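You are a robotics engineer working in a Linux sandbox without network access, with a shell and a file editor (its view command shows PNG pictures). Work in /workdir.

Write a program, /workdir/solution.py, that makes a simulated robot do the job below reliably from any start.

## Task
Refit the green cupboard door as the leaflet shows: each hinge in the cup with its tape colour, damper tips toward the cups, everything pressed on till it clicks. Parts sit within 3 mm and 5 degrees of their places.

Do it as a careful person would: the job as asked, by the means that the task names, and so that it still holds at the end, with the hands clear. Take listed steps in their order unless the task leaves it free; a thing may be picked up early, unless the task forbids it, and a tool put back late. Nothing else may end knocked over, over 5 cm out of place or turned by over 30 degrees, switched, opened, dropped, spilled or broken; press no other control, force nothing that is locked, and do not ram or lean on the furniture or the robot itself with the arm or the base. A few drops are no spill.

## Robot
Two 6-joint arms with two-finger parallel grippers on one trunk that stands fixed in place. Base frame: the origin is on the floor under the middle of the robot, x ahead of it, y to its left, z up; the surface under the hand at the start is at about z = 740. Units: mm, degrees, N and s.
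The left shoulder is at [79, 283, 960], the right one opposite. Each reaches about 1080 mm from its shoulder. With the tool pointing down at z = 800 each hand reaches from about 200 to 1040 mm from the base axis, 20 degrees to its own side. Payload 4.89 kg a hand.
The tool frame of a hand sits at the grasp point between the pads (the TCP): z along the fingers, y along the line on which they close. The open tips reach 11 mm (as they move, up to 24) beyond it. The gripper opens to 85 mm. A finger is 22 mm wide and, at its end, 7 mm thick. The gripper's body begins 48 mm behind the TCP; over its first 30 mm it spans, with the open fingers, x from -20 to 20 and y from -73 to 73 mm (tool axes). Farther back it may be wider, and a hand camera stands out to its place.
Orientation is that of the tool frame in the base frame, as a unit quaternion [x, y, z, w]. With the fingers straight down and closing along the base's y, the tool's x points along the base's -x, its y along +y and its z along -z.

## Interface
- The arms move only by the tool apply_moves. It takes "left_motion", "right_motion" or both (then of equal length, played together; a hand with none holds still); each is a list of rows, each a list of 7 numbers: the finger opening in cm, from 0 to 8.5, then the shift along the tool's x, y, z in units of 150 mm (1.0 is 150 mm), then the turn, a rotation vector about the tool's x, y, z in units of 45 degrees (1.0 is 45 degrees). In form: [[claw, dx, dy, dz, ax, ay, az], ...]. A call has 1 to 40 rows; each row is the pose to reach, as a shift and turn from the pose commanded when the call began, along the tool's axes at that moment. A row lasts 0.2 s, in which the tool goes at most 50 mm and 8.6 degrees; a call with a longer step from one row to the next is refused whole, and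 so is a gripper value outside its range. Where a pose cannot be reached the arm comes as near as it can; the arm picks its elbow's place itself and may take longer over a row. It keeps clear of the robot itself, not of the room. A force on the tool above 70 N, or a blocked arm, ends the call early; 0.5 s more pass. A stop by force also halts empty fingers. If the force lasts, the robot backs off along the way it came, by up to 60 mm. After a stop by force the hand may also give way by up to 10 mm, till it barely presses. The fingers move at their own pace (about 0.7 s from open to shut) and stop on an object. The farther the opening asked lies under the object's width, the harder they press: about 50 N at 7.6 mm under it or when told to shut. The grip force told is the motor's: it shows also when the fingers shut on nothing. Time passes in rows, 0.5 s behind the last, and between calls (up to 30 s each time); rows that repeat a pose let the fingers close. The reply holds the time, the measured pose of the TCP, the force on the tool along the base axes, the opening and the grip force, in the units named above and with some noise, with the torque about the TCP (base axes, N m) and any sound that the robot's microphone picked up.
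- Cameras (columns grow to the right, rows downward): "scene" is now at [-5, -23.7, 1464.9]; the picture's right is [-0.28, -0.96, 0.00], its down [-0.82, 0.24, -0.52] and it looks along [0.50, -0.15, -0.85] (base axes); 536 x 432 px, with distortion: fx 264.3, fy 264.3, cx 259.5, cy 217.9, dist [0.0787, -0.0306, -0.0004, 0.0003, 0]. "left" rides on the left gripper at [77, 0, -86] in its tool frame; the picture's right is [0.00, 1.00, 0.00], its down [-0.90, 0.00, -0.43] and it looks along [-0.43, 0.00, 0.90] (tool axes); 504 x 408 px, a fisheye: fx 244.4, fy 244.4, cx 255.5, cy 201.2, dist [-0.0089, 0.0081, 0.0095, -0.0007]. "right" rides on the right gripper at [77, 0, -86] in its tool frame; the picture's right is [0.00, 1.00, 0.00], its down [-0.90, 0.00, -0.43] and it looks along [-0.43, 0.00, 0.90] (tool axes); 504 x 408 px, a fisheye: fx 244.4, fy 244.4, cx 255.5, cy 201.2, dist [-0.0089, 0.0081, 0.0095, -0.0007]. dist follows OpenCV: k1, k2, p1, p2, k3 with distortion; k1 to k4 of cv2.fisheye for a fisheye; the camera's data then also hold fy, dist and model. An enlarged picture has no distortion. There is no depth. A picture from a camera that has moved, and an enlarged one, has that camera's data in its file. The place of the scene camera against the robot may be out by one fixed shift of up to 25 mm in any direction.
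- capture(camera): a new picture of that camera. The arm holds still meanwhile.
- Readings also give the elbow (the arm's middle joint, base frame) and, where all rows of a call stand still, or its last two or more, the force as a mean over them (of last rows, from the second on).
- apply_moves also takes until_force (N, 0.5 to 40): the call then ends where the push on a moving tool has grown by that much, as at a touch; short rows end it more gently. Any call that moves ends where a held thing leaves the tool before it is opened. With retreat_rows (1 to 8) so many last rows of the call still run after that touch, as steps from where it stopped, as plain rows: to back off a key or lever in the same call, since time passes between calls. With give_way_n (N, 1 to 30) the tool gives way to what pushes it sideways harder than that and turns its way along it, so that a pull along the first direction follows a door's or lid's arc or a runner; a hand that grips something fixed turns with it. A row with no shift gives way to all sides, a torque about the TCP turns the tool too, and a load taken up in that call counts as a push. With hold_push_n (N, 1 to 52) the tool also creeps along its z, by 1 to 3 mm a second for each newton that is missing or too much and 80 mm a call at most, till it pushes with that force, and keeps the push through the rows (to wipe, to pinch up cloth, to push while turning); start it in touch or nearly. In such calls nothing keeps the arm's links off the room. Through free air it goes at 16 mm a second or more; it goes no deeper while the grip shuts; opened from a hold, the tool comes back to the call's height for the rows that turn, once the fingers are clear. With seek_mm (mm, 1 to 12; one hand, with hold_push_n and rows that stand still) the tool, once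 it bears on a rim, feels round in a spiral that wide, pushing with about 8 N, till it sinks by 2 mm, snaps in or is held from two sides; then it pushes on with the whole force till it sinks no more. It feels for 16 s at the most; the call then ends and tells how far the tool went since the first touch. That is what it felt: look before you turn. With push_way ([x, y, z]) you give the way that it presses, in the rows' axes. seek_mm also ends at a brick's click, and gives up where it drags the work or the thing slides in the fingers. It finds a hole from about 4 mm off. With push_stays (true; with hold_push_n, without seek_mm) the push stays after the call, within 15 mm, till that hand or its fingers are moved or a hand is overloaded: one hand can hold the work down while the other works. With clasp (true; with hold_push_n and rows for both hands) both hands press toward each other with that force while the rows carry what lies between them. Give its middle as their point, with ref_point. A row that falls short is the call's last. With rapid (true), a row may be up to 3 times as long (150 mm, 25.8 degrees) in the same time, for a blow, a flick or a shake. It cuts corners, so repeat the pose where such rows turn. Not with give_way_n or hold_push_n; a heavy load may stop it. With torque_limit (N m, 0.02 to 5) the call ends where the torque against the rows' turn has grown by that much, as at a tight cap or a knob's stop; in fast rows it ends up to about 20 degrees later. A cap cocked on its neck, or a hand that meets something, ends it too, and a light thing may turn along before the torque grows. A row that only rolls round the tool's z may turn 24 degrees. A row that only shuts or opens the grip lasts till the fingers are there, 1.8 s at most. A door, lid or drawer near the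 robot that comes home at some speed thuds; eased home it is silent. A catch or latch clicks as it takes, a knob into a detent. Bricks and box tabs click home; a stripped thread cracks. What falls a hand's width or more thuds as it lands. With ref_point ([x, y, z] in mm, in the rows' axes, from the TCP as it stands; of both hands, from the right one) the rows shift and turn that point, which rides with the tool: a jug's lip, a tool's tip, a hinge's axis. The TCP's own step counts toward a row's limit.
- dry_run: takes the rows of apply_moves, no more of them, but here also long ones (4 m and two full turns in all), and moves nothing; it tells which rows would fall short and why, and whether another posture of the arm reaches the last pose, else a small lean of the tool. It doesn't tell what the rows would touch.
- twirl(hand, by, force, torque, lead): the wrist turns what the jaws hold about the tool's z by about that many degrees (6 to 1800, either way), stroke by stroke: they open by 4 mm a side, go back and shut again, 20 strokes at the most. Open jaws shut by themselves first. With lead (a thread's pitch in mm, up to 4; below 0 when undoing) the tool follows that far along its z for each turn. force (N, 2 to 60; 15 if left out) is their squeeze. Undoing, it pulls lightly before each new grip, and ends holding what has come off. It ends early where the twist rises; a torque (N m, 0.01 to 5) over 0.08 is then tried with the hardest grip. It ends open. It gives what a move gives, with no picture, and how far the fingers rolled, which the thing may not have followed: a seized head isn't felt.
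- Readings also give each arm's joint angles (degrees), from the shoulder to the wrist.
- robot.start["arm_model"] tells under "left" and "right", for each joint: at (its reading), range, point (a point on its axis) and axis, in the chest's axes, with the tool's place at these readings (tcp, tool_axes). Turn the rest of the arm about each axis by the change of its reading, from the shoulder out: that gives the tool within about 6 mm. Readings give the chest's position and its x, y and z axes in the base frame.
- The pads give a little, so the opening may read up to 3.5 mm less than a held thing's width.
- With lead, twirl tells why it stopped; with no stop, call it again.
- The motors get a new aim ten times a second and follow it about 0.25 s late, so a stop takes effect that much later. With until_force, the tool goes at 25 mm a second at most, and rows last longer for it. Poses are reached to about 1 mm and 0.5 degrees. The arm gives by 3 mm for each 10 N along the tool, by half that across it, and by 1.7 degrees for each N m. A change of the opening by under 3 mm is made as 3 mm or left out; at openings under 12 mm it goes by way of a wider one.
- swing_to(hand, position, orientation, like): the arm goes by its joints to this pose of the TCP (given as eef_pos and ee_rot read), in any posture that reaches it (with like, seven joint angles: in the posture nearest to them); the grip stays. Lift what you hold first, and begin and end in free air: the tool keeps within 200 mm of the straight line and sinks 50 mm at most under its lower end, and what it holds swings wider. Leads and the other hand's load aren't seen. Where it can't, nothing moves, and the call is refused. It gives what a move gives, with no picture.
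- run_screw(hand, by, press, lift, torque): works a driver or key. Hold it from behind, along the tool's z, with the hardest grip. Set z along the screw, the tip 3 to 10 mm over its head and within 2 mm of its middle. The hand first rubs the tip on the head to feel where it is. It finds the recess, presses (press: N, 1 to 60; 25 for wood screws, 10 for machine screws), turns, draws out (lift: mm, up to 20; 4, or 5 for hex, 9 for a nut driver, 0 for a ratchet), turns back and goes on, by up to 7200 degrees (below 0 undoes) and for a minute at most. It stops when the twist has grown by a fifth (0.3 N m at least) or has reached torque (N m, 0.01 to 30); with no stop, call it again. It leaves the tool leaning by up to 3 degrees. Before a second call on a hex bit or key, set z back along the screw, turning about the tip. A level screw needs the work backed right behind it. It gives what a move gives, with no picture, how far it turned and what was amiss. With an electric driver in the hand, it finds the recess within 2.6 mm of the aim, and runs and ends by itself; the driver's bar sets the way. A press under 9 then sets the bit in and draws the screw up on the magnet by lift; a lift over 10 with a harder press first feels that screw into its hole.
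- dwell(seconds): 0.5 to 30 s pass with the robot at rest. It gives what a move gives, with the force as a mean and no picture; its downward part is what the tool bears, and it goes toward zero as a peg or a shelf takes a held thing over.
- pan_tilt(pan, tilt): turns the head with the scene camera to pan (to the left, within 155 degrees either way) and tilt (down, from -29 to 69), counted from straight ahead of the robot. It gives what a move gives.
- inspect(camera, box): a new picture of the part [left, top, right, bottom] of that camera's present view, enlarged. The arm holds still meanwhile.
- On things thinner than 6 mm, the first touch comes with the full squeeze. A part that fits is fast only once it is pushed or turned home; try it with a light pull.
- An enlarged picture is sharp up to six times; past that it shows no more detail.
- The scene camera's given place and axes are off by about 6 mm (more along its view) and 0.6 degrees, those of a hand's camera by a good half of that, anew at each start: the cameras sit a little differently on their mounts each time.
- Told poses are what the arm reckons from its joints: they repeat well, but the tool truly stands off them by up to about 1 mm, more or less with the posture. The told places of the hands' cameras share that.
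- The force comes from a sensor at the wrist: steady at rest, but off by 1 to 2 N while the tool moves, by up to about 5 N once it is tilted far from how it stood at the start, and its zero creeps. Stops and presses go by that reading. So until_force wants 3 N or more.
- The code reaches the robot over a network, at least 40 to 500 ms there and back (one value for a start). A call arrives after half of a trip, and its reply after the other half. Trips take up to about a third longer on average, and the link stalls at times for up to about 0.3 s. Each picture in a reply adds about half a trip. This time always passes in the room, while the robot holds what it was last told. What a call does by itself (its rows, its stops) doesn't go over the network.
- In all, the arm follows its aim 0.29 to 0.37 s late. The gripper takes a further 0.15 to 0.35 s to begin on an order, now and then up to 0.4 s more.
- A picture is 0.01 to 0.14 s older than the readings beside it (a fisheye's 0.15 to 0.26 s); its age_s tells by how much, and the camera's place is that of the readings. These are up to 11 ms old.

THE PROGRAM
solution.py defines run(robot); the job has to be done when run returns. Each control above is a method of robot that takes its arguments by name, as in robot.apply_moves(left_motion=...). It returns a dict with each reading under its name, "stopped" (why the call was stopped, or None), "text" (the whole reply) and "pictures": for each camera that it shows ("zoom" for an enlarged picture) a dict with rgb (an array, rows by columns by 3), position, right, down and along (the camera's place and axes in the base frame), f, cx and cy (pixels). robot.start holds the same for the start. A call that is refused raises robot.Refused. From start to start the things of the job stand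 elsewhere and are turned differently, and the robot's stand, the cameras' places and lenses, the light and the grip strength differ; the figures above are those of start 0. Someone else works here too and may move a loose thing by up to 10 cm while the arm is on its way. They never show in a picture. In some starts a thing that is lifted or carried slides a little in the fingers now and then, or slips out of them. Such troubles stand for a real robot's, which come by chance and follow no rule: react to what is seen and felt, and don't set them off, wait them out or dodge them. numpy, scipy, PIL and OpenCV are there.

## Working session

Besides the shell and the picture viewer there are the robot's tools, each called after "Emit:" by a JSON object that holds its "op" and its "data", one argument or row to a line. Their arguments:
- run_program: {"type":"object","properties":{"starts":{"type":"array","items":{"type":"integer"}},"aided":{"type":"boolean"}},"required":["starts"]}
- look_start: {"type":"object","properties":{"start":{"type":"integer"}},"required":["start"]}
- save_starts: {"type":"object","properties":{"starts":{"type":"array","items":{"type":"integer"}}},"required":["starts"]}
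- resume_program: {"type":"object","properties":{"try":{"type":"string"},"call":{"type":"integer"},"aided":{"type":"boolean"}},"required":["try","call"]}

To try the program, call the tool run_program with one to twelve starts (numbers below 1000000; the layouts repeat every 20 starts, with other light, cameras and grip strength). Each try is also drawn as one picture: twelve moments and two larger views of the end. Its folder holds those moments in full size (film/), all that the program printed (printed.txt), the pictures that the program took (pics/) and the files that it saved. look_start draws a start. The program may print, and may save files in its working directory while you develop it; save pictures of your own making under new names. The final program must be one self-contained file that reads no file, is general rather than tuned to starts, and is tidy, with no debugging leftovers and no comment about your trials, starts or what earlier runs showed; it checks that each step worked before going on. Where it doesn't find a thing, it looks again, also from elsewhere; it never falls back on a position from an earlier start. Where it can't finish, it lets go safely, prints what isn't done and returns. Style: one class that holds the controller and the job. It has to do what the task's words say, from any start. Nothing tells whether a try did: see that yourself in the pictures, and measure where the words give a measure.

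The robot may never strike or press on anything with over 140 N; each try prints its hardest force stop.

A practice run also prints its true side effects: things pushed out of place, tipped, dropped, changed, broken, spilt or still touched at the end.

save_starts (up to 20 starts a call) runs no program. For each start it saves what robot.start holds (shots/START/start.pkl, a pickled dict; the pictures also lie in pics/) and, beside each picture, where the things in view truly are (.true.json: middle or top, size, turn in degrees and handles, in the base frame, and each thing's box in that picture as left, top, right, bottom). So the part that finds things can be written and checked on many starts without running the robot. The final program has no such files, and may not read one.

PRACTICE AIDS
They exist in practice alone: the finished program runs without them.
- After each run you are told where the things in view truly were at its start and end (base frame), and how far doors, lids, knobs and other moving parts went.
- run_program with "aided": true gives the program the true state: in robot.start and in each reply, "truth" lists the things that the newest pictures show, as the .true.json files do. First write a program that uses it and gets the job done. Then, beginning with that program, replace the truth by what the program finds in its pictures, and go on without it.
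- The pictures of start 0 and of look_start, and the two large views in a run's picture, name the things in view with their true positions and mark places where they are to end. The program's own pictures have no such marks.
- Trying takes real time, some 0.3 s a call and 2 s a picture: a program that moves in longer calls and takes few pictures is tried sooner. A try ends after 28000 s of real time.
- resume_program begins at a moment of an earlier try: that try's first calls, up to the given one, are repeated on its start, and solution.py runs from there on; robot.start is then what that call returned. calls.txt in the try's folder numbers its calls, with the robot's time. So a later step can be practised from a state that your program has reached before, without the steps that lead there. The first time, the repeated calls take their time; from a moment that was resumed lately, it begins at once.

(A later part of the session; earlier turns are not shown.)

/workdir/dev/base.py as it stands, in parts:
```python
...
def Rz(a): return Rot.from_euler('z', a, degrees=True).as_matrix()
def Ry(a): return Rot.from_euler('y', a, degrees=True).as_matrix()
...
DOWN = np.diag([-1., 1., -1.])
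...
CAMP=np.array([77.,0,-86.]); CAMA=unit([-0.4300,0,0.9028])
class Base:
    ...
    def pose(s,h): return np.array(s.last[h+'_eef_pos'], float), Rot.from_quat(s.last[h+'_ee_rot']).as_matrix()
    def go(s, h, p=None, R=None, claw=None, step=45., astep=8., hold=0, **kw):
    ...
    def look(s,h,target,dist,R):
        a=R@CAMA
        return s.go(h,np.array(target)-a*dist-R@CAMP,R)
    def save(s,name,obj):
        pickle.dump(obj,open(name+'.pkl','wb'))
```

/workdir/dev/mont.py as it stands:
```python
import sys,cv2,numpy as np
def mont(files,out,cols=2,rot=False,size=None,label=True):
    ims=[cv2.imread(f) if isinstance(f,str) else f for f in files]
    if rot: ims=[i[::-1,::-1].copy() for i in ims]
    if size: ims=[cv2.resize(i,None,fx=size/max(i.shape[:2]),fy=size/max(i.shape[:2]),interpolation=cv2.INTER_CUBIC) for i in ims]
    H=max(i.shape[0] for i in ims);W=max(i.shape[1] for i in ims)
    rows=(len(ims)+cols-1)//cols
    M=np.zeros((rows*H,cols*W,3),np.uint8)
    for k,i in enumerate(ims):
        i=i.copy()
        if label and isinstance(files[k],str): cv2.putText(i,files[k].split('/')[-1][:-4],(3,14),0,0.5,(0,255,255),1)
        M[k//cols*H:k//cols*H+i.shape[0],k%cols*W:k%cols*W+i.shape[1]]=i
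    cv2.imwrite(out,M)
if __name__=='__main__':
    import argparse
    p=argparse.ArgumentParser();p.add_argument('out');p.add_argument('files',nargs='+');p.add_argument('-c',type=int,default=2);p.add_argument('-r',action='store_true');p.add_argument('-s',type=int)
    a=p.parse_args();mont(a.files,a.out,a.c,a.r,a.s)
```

View /tmp/a.png

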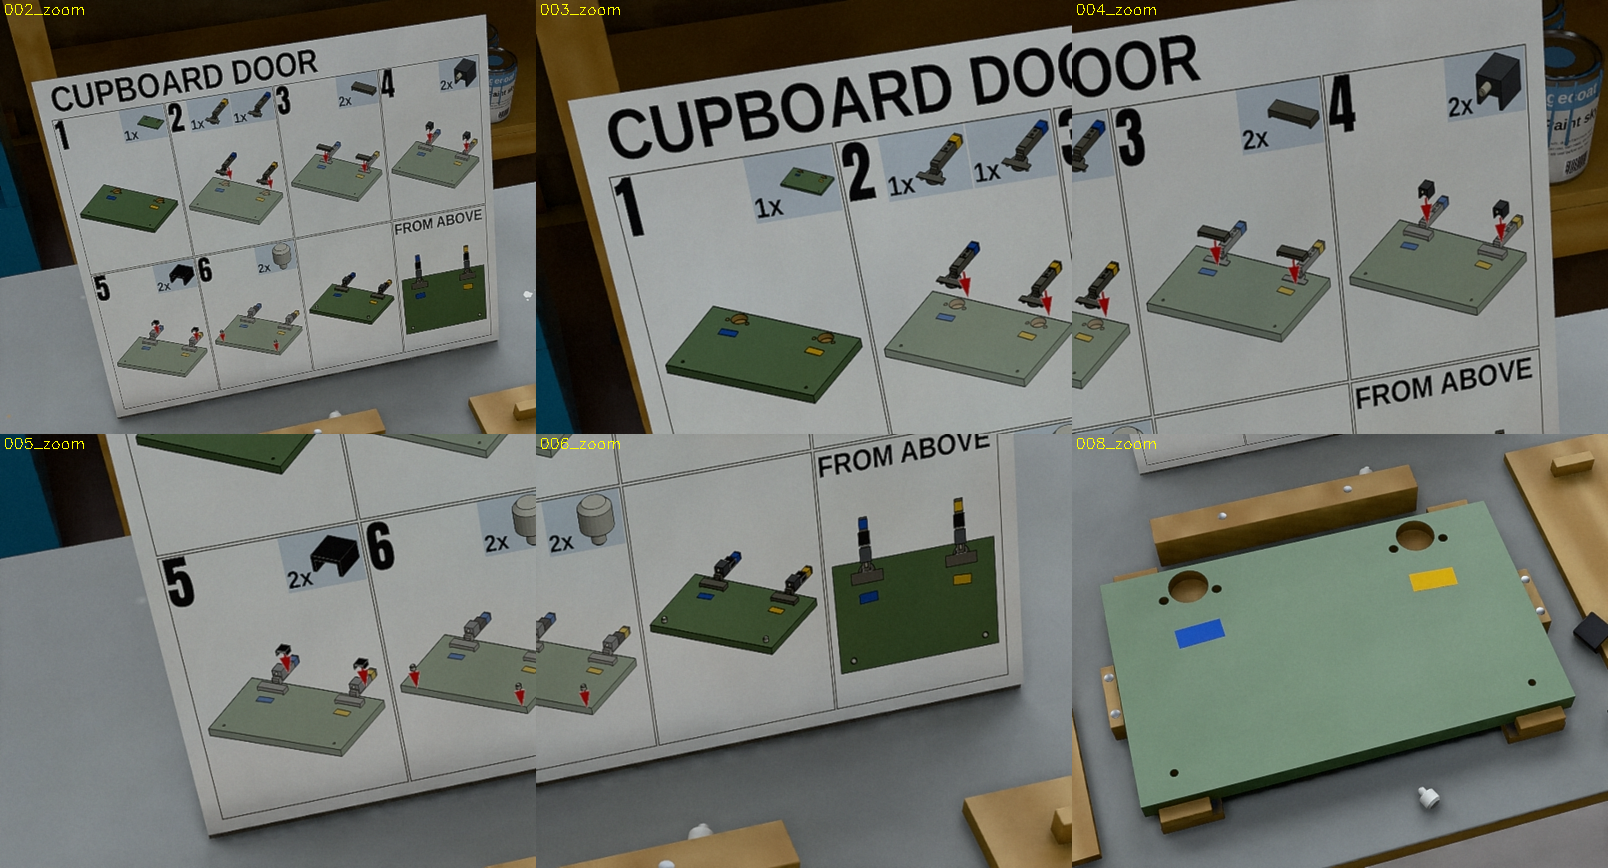

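View /tmp/b.png

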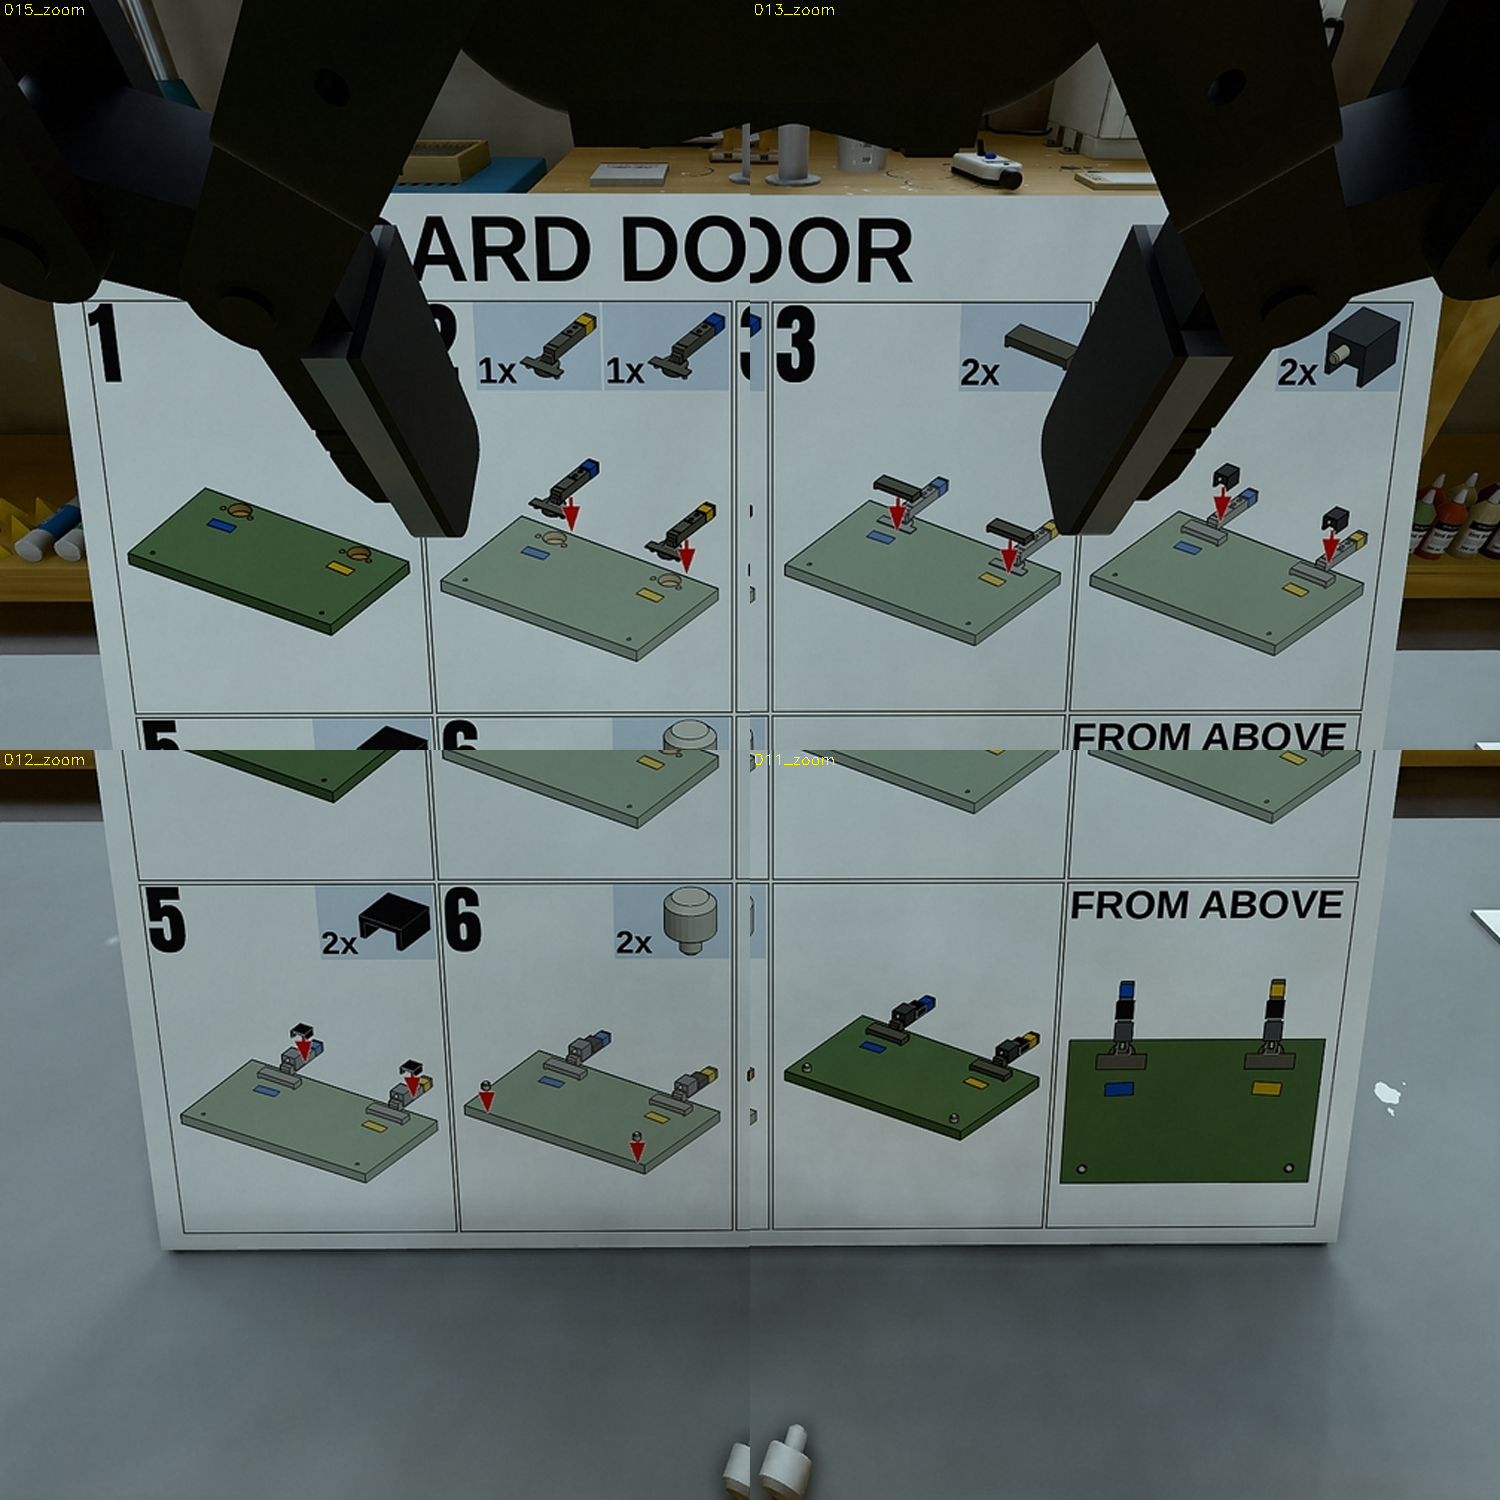

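```bash
cd /workdir; cat >> dev/base.py <<'E'
    def campose(s,h):
        p,R=s.pose(h)
        return p+R@CAMP, R@np.array([[0,1,0],[-0.9028,0,-0.43],CAMA]).T
    def fish(s,h,P):
        c=s.r.start['pictures'][h]
        o,C=s.campose(h)
        q=(np.atleast_2d(P)-o)@C
        r=np.hypot(q[:,0],q[:,1])+1e-9; th=np.arctan2(r,q[:,2]); k=c['dist']
        td=th*(1+k[0]*th**2+k[1]*th**4+k[2]*th**6+k[3]*th**8)
        return np.stack([c['cx']+c['f']*td*q[:,0]/r, c['cy']+c['fy']*td*q[:,1]/r],1), np.linalg.norm(q,axis=1)
    def zoom(s,h,P,half,name=None):
        (uv,),(d,)=s.fish(h,P)
        w=max(20,half/d*244)
        box=[int(max(0,uv[0]-w)),int(max(0,uv[1]-w)),int(min(503,uv[0]+w)),int(min(407,uv[1]+w))]
        r=s.r.inspect(camera=h,box=box)
        z=dict(r['pictures']['zoom']); z['tcp']=s.pose(h); z['hand']=h; z['truth']=r.get('truth'); z['gap']=s.last[h+'_finger_gap']
        if name: 
            s.save(name,z); cv2.imwrite(name+'.png',z['rgb'][:,:,::-1])
        return z
E
cat > dev/e2.py <<'E'
def run(robot):
    b=Base(robot)
    print(robot.start['truth'])
    R=Ry(-25)@DOWN
    b.look('right',[760,-215,880],260,R)
    # leaflet panels
    for k,(y,z) in enumerate([(-165,920),(-265,920),(-365,920),(-70,810),(-265,810),(-365,810)]):
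        x=680+(z-740)*0.45
        b.look('right',[x,y,z],170,R)
        b.zoom('right',[x,y,z],62,'leaf%d'%k)
    b.go('right',[450,-300,1000],DOWN)
    items=[('right','yh',[291,-402,754],75),('right','ac',[380,-359,751],24),('right','dm',[320,-555,752],30),('right','fc',[540,-490,751],45),('right','bu',[273,-169,747],16),
      ('right','cupy',[513,-245,771],45),
      ('left','bh',[561,136,766],75),('left','fc2',[472,246,745],45),('left','ac2',[405,159,757],24),('left','dm2',[312,212,756],30)]
    for h,n,c,half in items:
        if n=='bh': b.go('right',[450,-450,1050],DOWN)
        views=[(0,25.5),(0,-15),(90,-15),(-90,-15)] 
        if n in('bh','yh'): views+=[(-135,-15),(135,-15)]
        for k,(yaw,pit) in enumerate(views):
            R=Rz(yaw)@Ry(pit)@DOWN
            b.look(h,c,200,R)
            p,_=b.pose(h)
            print(n,k,np.round(p-b.cmd[h][0],1))
            b.zoom(h,c,half,'%s_%d'%(n,k))
            if k in(2,4):  b.look(h,c,220,Rz(0)@DOWN)
        b.look(h,c,220,DOWN)
E
cat dev/base.py dev/e2.py > solution.py
```

```text
(no output)
```

Emit:
{"op": "run_program", "data": {
  "starts": [0],
  "aided": true
}}

```text
start 0: the program ran to its end; ended at 251 s after 125 calls; force stops 0; side effects: none; picture: runs/004_start0/film.png
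truly, at the start (base frame, mm): blue taped hinge middle [561.0, 136.0, 766.0], turned -86.0 degrees; yellow taped hinge middle [291.0, -402.0, 754.0], turned -3.0 degrees; flange cover middle [472.0, 246.0, 745.0], turned 135.0 degrees; flange cover middle [540.0, -490.0, 751.0], turned -143.0 degrees; hinge damper middle [312.0, 212.0, 756.0], turned -137.0 degrees; hinge damper middle [320.0, -555.0, 752.0], turned -171.0 degrees; arm cover middle [405.0, 159.0, 757.0], turned 137.0 degrees; arm cover middle [380.0, -359.0, 751.0], turned 115.0 degrees; door buffer middle [273.0, -169.0, 747.0], turned 25.0 degrees; door buffer middle [618.0, -220.0, 747.0], turned -24.0 degrees; green cupboard door middle [425.0, -130.0, 761.0], turned -90.0 degrees; leaflet middle [778.0, -215.0, 873.0], turned -90.0 degrees; fittings board middle [444.0, 149.0, 752.0], turned -88.0 degrees; fittings board middle [455.0, -415.0, 752.0], turned -90.0 degrees
truly, at the end (base frame, mm): blue taped hinge middle [561.0, 136.0, 766.0], turned -86.0 degrees; yellow taped hinge middle [290.0, -405.0, 751.0], turned -10.0 degrees; flange cover middle [472.0, 246.0, 745.0], turned 135.0 degrees; flange cover middle [569.0, -496.0, 745.0], turned -167.0 degrees; hinge damper middle [312.0, 212.0, 756.0], turned -137.0 degrees; hinge damper middle [320.0, -555.0, 752.0], turned -171.0 degrees; arm cover middle [405.0, 159.0, 757.0], turned 137.0 degrees; arm cover middle [389.0, -372.0, 747.0], turned 118.0 degrees; door buffer middle [273.0, -169.0, 747.0], turned 25.0 degrees; door buffer middle [618.0, -220.0, 747.0], turned -24.0 degrees; fittings board middle [444.0, 149.0, 752.0], turned -88.0 degrees; fittings board middle [455.0, -431.0, 752.0], turned -79.0 degrees; leaflet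 middle [778.0, -215.0, 873.0], turned -90.0 degrees; green cupboard door middle [425.0, -130.0, 761.0], turned -90.0 degrees; knurled piston nut middle [490.0, -830.0, 875.0], turned -90.0 degrees; brass gland middle [490.0, -830.0, 855.0], turned -90.0 degrees
z': [740.0, 761.0]}, {'name': 'hinge damper', 'centre': [312.0, 212.0, 756.0], 'size': [25.0, 40.0, 24.0], 'yaw': -137.0, 'tilt': 25, 'foot_top_z': [740.0, 772.0]}, {'name': 'hinge damper', 'centre': [320.0, -555.0, 752.0], 'size': [25.0, 40.0, 24.0], 'yaw': -171.0, 'tilt': 0, 'foot_top_z': [740.0, 764.0]}, {'name': 'arm cover', 'centre': [405.0, 159.0, 757.0], 'size': [25.0, 27.0, 13.0], 'yaw': 137.0, 'tilt': 0, 'foot_top_z': [750.0, 763.0]}, {'name': 'arm cover', 'centre': [380.0, -359.0, 751.0], 'size': [25.0, 27.0, 13.0], 'yaw': 115.0, 'tilt': 25, 'foot_top_z': [740.0, 763.0]}, {'name': 'door buffer', 'centre': [273.0, -169.0, 747.0], 'size': [14.0, 14.0, 18.0], 'yaw': 25.0, 'tilt': 90, 'foot_top_z': [740.0, 754.0]}, {'name': 'door buffer', 'centre': [618.0, -220.0, 747.0], 'size': [14.0, 14.0, 18.0], 'yaw': -24.0, 'tilt': 90, 'foot_top_z': [740.0, 754.0]}, {'name': 'green cupboard door', 'centre': [425.0, -130.0, 761.0], 'size': [360.0, 220.0, 19.0], 'yaw': -90.0, 'tilt': 0, 'foot_top_z': [752.0, 771.0]}, {'name': 'leaflet', 'centre': [778.0, -215.0, 873.0], 'size': [420.0, 193.0, 265.0], 'yaw': -90.0, 'tilt': 0, 'foot_top_z': [740.0, 1005.0]}, {'name': 'fittings board', 'centre': [444.0, 149.0, 752.0], 'size': [110.0, 300.0, 25.0], 'yaw': -88.0, 'tilt': 0, 'foot_top_z': [740.0, 765.0]}, {'name': 'fittings board', 'centre': [455.0, -415.0, 752.0], 'size': [110.0, 300.0, 25.0], 'yaw': -90.0, 'tilt': 0, 'foot_top_z': [740.0, 765.0]}]
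yh 0 [-0.6  1.  -0.8]
yh 1 [26.6  0.4  0.1]
yh 2 [25.4  1.2 -9.9]
yh 3 [25.5  0.3 -9.4]
yh 4 [ 24.5   0.9 -16.8]
yh 5 [ 24.1   0.5 -16.5]
ac 0 [ 18.9  -0.9 -43.4]
ac 1 [ 22.6   0.2 -25.3]
ac 2 [ 20.6  -0.4 -35. ]
ac 3 [ 20.5   0.  -35. ]
dm 0 [ 21.6   0.3 -26.9]
dm 1 [25.2 -0.3 -8.5]
dm 2 [ 23.6  -0.2 -18.4]
dm 3 [ 23.6   0.3 -18.1]
fc 0 [ 15.7   1.  -79.6]
fc 1 [ 16.2   0.  -70.5]
fc 2 [ 14.2  -0.5 -79. ]
fc 3 [ 15.4   1.4 -76. ]
bu 0 [ 22.5   0.1 -13.4]
bu 1 [26.   0.2  5.5]
bu 2 [24.3 -0.2 -4.8]
bu 3 [24.2 -0.5 -4.6]
cupy 0 [ 11.8   1.9 -80.1]
cupy 1 [ 22.7  -0.1 -63.4]
cupy 2 [ 21.   -0.6 -73.7]
cupy 3 [ 20.2   1.3 -71. ]
bh 0 [0.1 0.4 1.1]
bh 1 [-0.1 -0.5 -0.5]
bh 2 [-0.1 -0.4 -0.6]
bh 3 [ 0.3 -0.5 -0.4]
bh 4 [-0.7 -0.2 -0.1]
bh 5 [ 0.2 -0.  -0.5]
fc2 0 [ 0.  -0.6  0.1]
fc2 1 [ 0.1 -0.6  0.4]
fc2 2 [ 0.2 -0.8 -0. ]
fc2 3 [ 0.3 -0.7 -0. ]
ac2 0 [ 0.  -0.3 -0. ]
ac2 1 [ 0.3  0.4 -0.5]
ac2 2 [ 0.3 -0.7 -0.4]
ac2 3 [ 0.3 -1.  -0.5]
dm2 0 [-0.3 -0.2 -0.1]
dm2 1 [-0.4 -0.2 -0. ]
dm2 2 [-0.1 -0.2 -0.7]
dm2 3 [ 0.3 -0.4 -0.8]
```

```bash
cd /workdir; R=runs/004_start0; ls $R; python3 dev/mont.py /tmp/a.png $R/leaf?.png -r -c 3;  python3 dev/mont.py /tmp/b.png $R/bh_?.png  -c 3; python3 dev/mont.py /tmp/c.png $R/fc2_?.png $R/ac2_?.png $R/dm2_?.png  -c 4 -s 450
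```

```text
ac2_0.pkl
ac2_0.png
ac2_1.pkl
ac2_1.png
ac2_2.pkl
ac2_2.png
ac2_3.pkl
ac2_3.png
ac_0.pkl
ac_0.png
ac_1.pkl
ac_1.png
ac_2.pkl
ac_2.png
ac_3.pkl
ac_3.png
bh_0.pkl
bh_0.png
bh_1.pkl
bh_1.png
bh_2.pkl
bh_2.png
bh_3.pkl
bh_3.png
bh_4.pkl
bh_4.png
bh_5.pkl
bh_5.png
bu_0.pkl
bu_0.png
bu_1.pkl
bu_1.png
bu_2.pkl
bu_2.png
bu_3.pkl
bu_3.png
calls.txt
cupy_0.pkl
cupy_0.png
cupy_1.pkl
cupy_1.png
cupy_2.pkl
cupy_2.png
cupy_3.pkl
cupy_3.png
dm2_0.pkl
dm2_0.png
dm2_1.pkl
dm2_1.png
dm2_2.pkl
dm2_2.png
dm2_3.pkl
dm2_3.png
dm_0.pkl
dm_0.png
dm_1.pkl
dm_1.png
dm_2.pkl
dm_2.png
dm_3.pkl
dm_3.png
fc2_0.pkl
fc2_0.png
fc2_1.pkl
fc2_1.png
fc2_2.pkl
fc2_2.png
fc2_3.pkl
fc2_3.png
fc_0.pkl
fc_0.png
fc_1.pkl
fc_1.png
fc_2.pkl
fc_2.png
fc_3.pkl
fc_3.png
film
film.png
leaf0.pkl
leaf0.png
leaf1.pkl
leaf1.png
leaf2.pkl
leaf2.png
leaf3.pkl
leaf3.png
leaf4.pkl
leaf4.png
leaf5.pkl
leaf5.png
pics
printed.txt
solution.py
yh_0.pkl
yh_0.png
yh_1.pkl
yh_1.png
yh_2.pkl
yh_2.png
yh_3.pkl
yh_3.png
yh_4.pkl
yh_4.png
yh_5.pkl
yh_5.png
```

View /tmp/a.png

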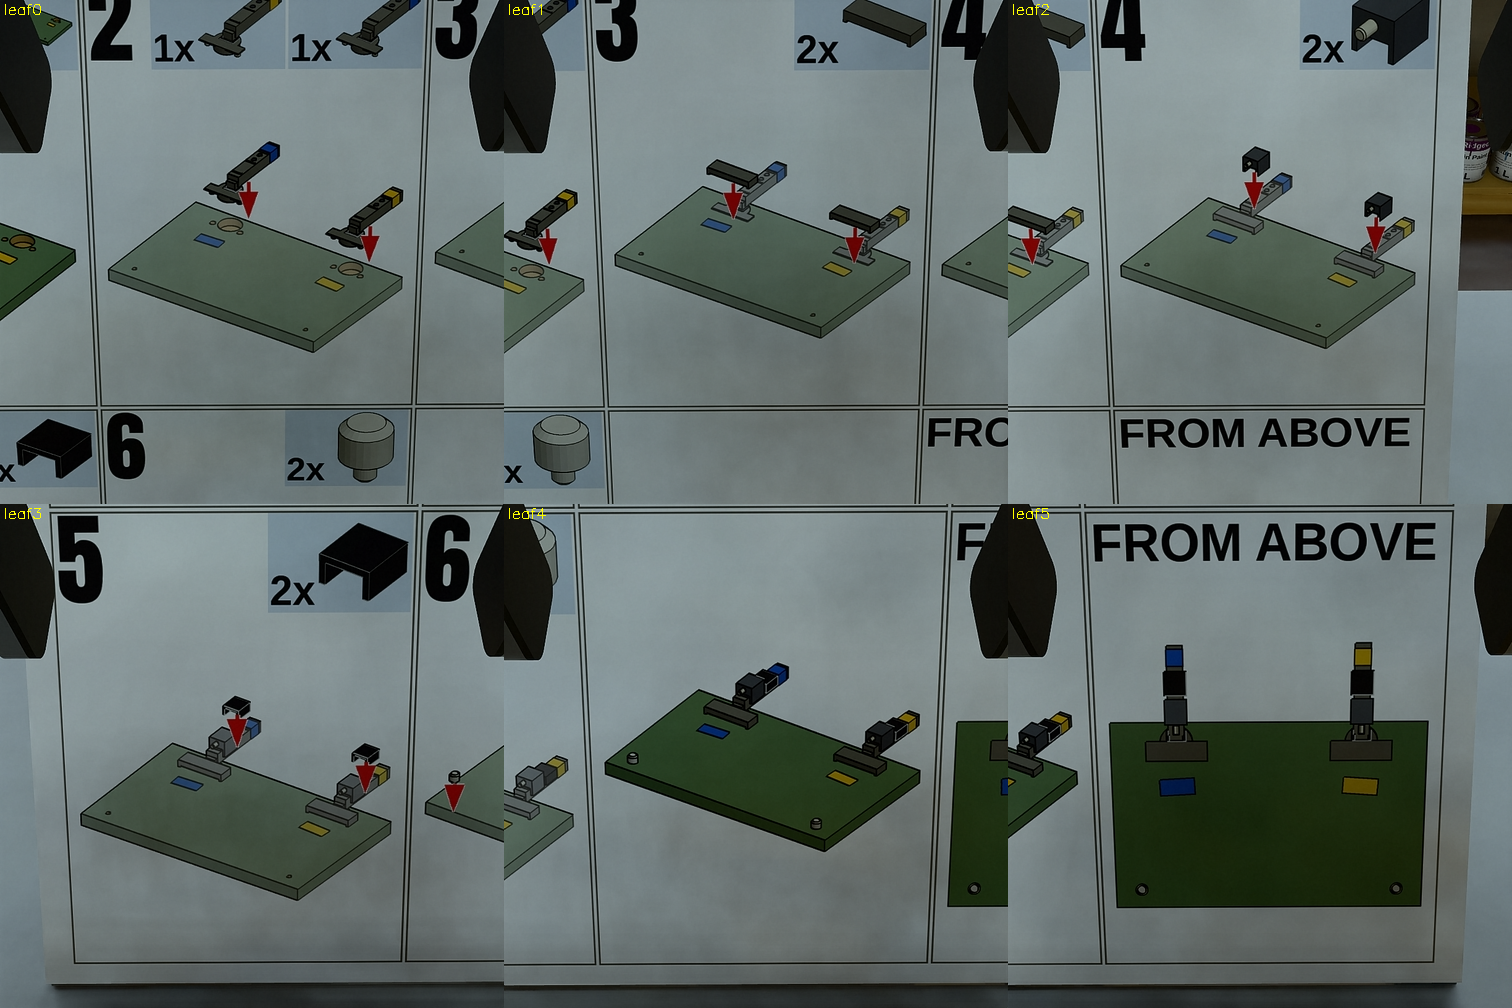

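View /tmp/b.png

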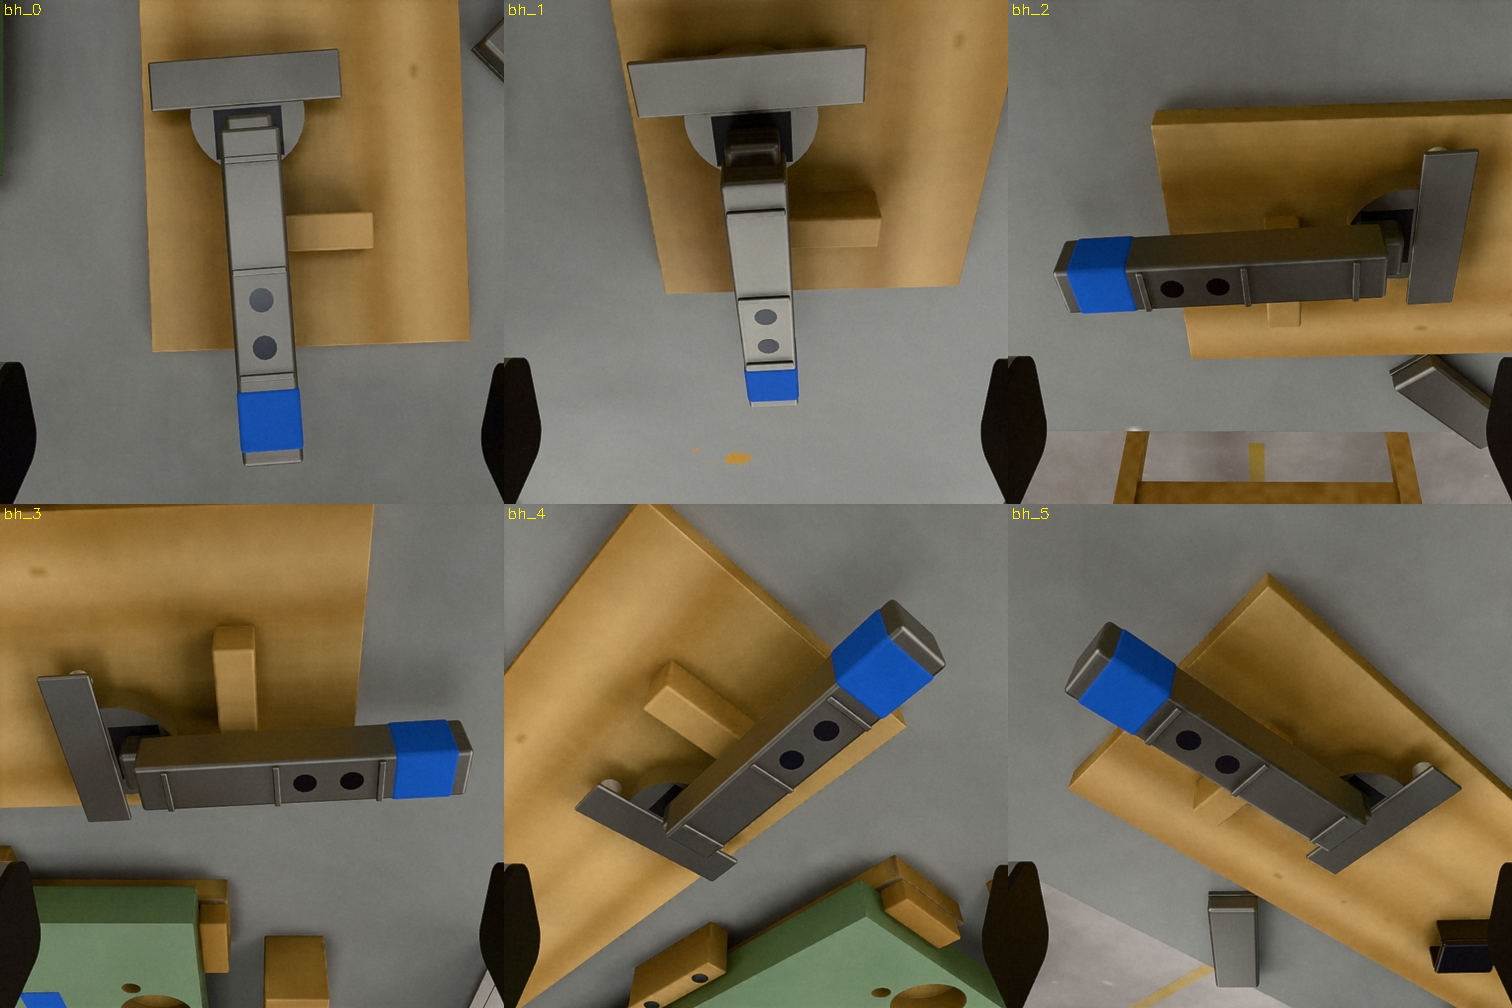

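View /tmp/c.png

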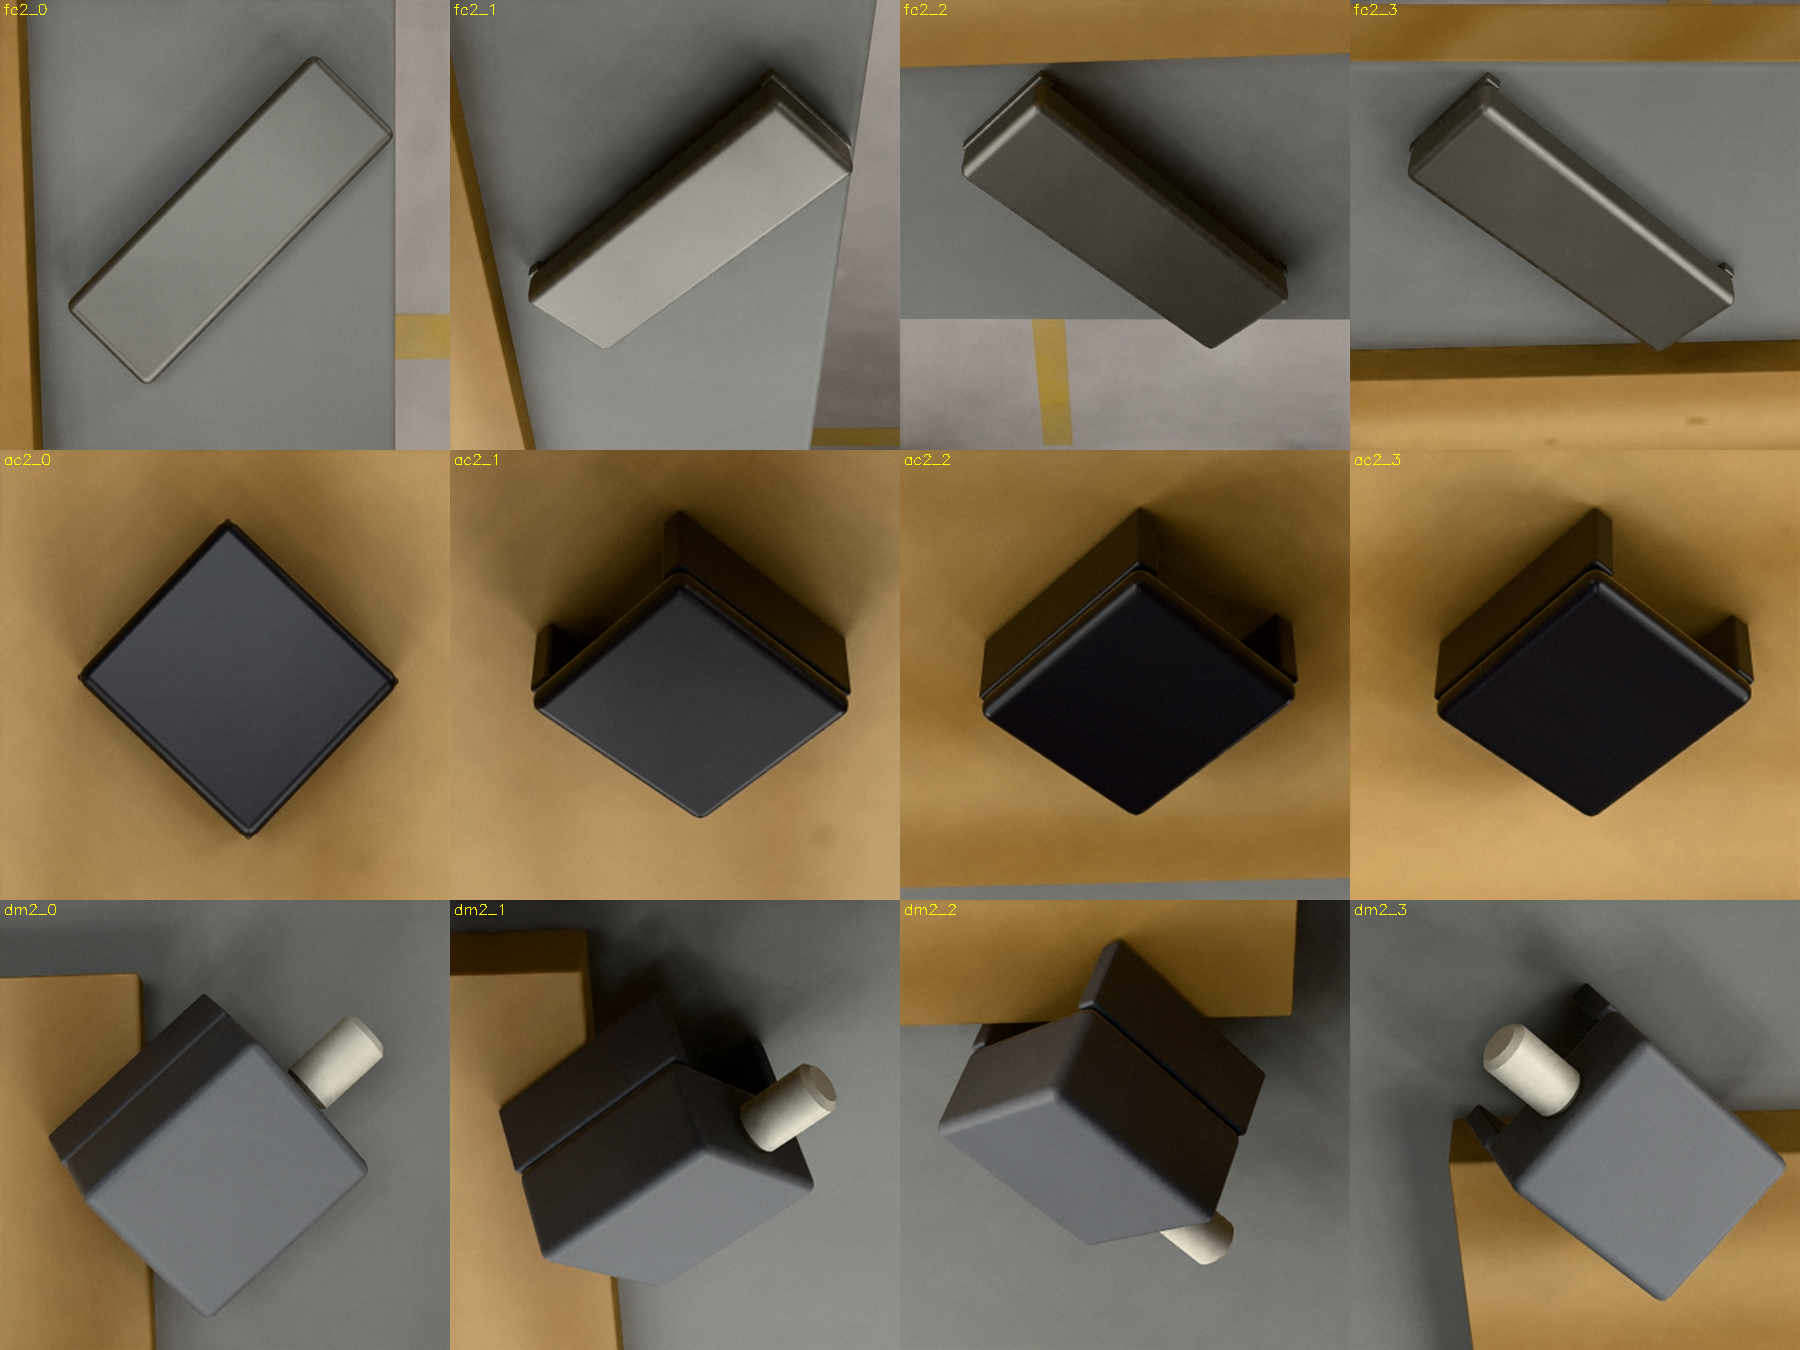

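```bash
cd /workdir; R=runs/004_start0; python3 dev/mont.py /tmp/a.png $R/yh_?.png $R/bu_[01].png $R/cupy_?.png -c 4 -s 450;  python3 - <<'E'
import cv2,pickle,sys
sys.path.insert(0,'dev')
from mont import mont
for g in range(2):
    ims=[]
    for s in range(g*10,g*10+10):
        d=pickle.load(open(f'shots/{s}/start.pkl','rb'))
        i=d['pictures']['scene']['rgb'][:,:,::-1]
        print(s,i.shape,d['head pan, tilt'],d['pictures']['scene']['position'],d['pictures']['scene']['f'],d['pictures']['left']['f'],d['pictures']['left']['rgb'].shape,d['chest position'],d['left_eef_pos'],d['right_eef_pos'])
        i=cv2.resize(i[100:310,90:440],None,fx=1.7,fy=1.7,interpolation=cv2.INTER_CUBIC); cv2.putText(i,str(s),(3,20),0,0.8,(0,255,255),2)
        ims.append(i)
    mont(ims,f'/tmp/l{g}.png',3)
E
```

```text
0 (432, 536, 3) [-16.3, 58.6] [  -5.   -23.7 1464.9] 264.3 244.4 (408, 504, 3) [0.1, 0.1, 960.0] [586.2, 356.8, 1064.2] [535.2, -167.1, 1092.3]
1 (432, 536, 3) [-13.8, 61.3] [  -8.3  -19.1 1461.1] 235.8 244.4 (408, 504, 3) [0.1, 0.0, 960.0] [581.0, 415.7, 1038.8] [553.5, -87.5, 1090.7]
2 (432, 536, 3) [-15.6, 55.0] [ 5.0000e-01 -2.4100e+01  1.4703e+03] 273.1 244.4 (408, 504, 3) [-0.1, -0.0, 960.1] [651.8, 437.5, 1046.4] [528.4, -186.6, 1017.2]
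3 (432, 536, 3) [-26.7, 58.3] [ -10.2  -38.  1465.3] 258.3 244.4 (408, 504, 3) [-0.0, 0.2, 959.9] [637.6, 258.5, 1029.6] [393.2, -823.3, 1065.8]
4 (432, 536, 3) [-17.6, 60.3] [  -8.2  -24.7 1462.4] 236.5 244.4 (408, 504, 3) [-0.0, -0.2, 960.0] [694.1, 323.2, 1049.6] [626.4, -305.0, 1100.5]
5 (432, 536, 3) [-2.5, 55.9] [   2.3   -3.8 1468.8] 216.8 244.4 (408, 504, 3) [0.0, -0.0, 960.1] [562.3, 526.6, 1013.4] [559.7, -38.1, 1014.6]
6 (432, 536, 3) [-18.8, 54.8] [-8.0000e-01 -2.9100e+01  1.4706e+03] 223.7 244.4 (408, 504, 3) [0.0, -0.0, 960.0] [673.8, 312.9, 1021.9] [572.4, -244.8, 1001.2]
7 (432, 536, 3) [-17.3, 54.0] [ 1.100e+00 -2.720e+01  1.472e+03] 244.8 244.4 (408, 504, 3) [-0.1, 0.1, 960.0] [542.9, 278.4, 1021.7] [531.5, -177.0, 1082.6]
8 (432, 536, 3) [-31.6, 49.7] [  -3.2  -50.9 1479. ] 255.2 244.4 (408, 504, 3) [0.0, 0.1, 960.1] [544.8, 132.1, 1089.2] [507.9, -764.7, 1023.5]
9 (432, 536, 3) [-8.8, 57.8] [  -1.5  -13.2 1466. ] 275.8 244.4 (408, 504, 3) [-0.1, -0.1, 960.0] [453.0, 413.7, 994.7] [560.8, -5.9, 1004.7]
10 (432, 536, 3) [-14.8, 53.6] [   2.9  -23.5 1472.7] 244.8 244.4 (408, 504, 3) [-0.1, -0.0, 959.9] [633.1, 449.5, 1007.7] [626.1, -108.4, 1011.4]
11 (432, 536, 3) [-13.9, 58.0] [  -3.2  -20.4 1465.9] 221.2 244.4 (408, 504, 3) [-0.0, -0.0, 959.8] [630.3, 425.1, 1061.0] [542.4, -140.9, 1030.9]
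12 (432, 536, 3) [-20.6, 53.9] [-5.0000e-01 -3.2100e+01  1.4721e+03] 232.4 244.4 (408, 504, 3) [0.1, 0.1, 960.0] [623.8, 178.7, 1044.1] [518.9, -324.8, 1084.3]
13 (432, 536, 3) [-8.6, 54.5] [   3.4  -13.6 1471.1] 214.4 244.4 (408, 504, 3) [-0.1, -0.0, 960.0] [586.6, 365.3, 1050.8] [542.4, -141.6, 1005.3]
14 (432, 536, 3) [-17.9, 62.4] [ -11.7  -24.  1459.5] 275.2 244.4 (408, 504, 3) [-0.0, 0.1, 960.0] [480.4, 431.3, 1009.2] [554.6, -82.3, 1070.3]
15 (432, 536, 3) [-11.6, 59.3] [  -4.5  -16.7 1463.8] 215.0 244.4 (408, 504, 3) [-0.0, -0.2, 960.1] [589.9, 381.0, 1060.3] [552.8, -89.6, 1047.7]
16 (432, 536, 3) [-10.0, 53.7] [   4.2  -15.9 1472.3] 217.9 244.4 (408, 504, 3) [0.1, 0.2, 960.1] [603.8, 408.6, 1008.3] [550.7, -103.5, 1099.5]
17 (432, 536, 3) [-21.6, 56.7] [  -4.8  -32.2 1467.8] 250.6 244.4 (408, 504, 3) [0.0, 0.1, 959.9] [661.8, 303.0, 1099.1] [547.3, -117.8, 1092.5]
18 (432, 536, 3) [-7.1, 52.1] [   7.3  -11.6 1475. ] 213.4 244.4 (408, 504, 3) [0.0, -0.1, 960.0] [491.1, 336.9, 1068.3] [640.4, -90.4, 1002.3]
19 (432, 536, 3) [-20.9, 50.0] [   4.5  -34.6 1478.5] 242.9 244.4 (408, 504, 3) [-0.1, 0.2, 960.1] [548.2, 114.7, 1056.7] [506.2, -361.0, 1034.9]
```

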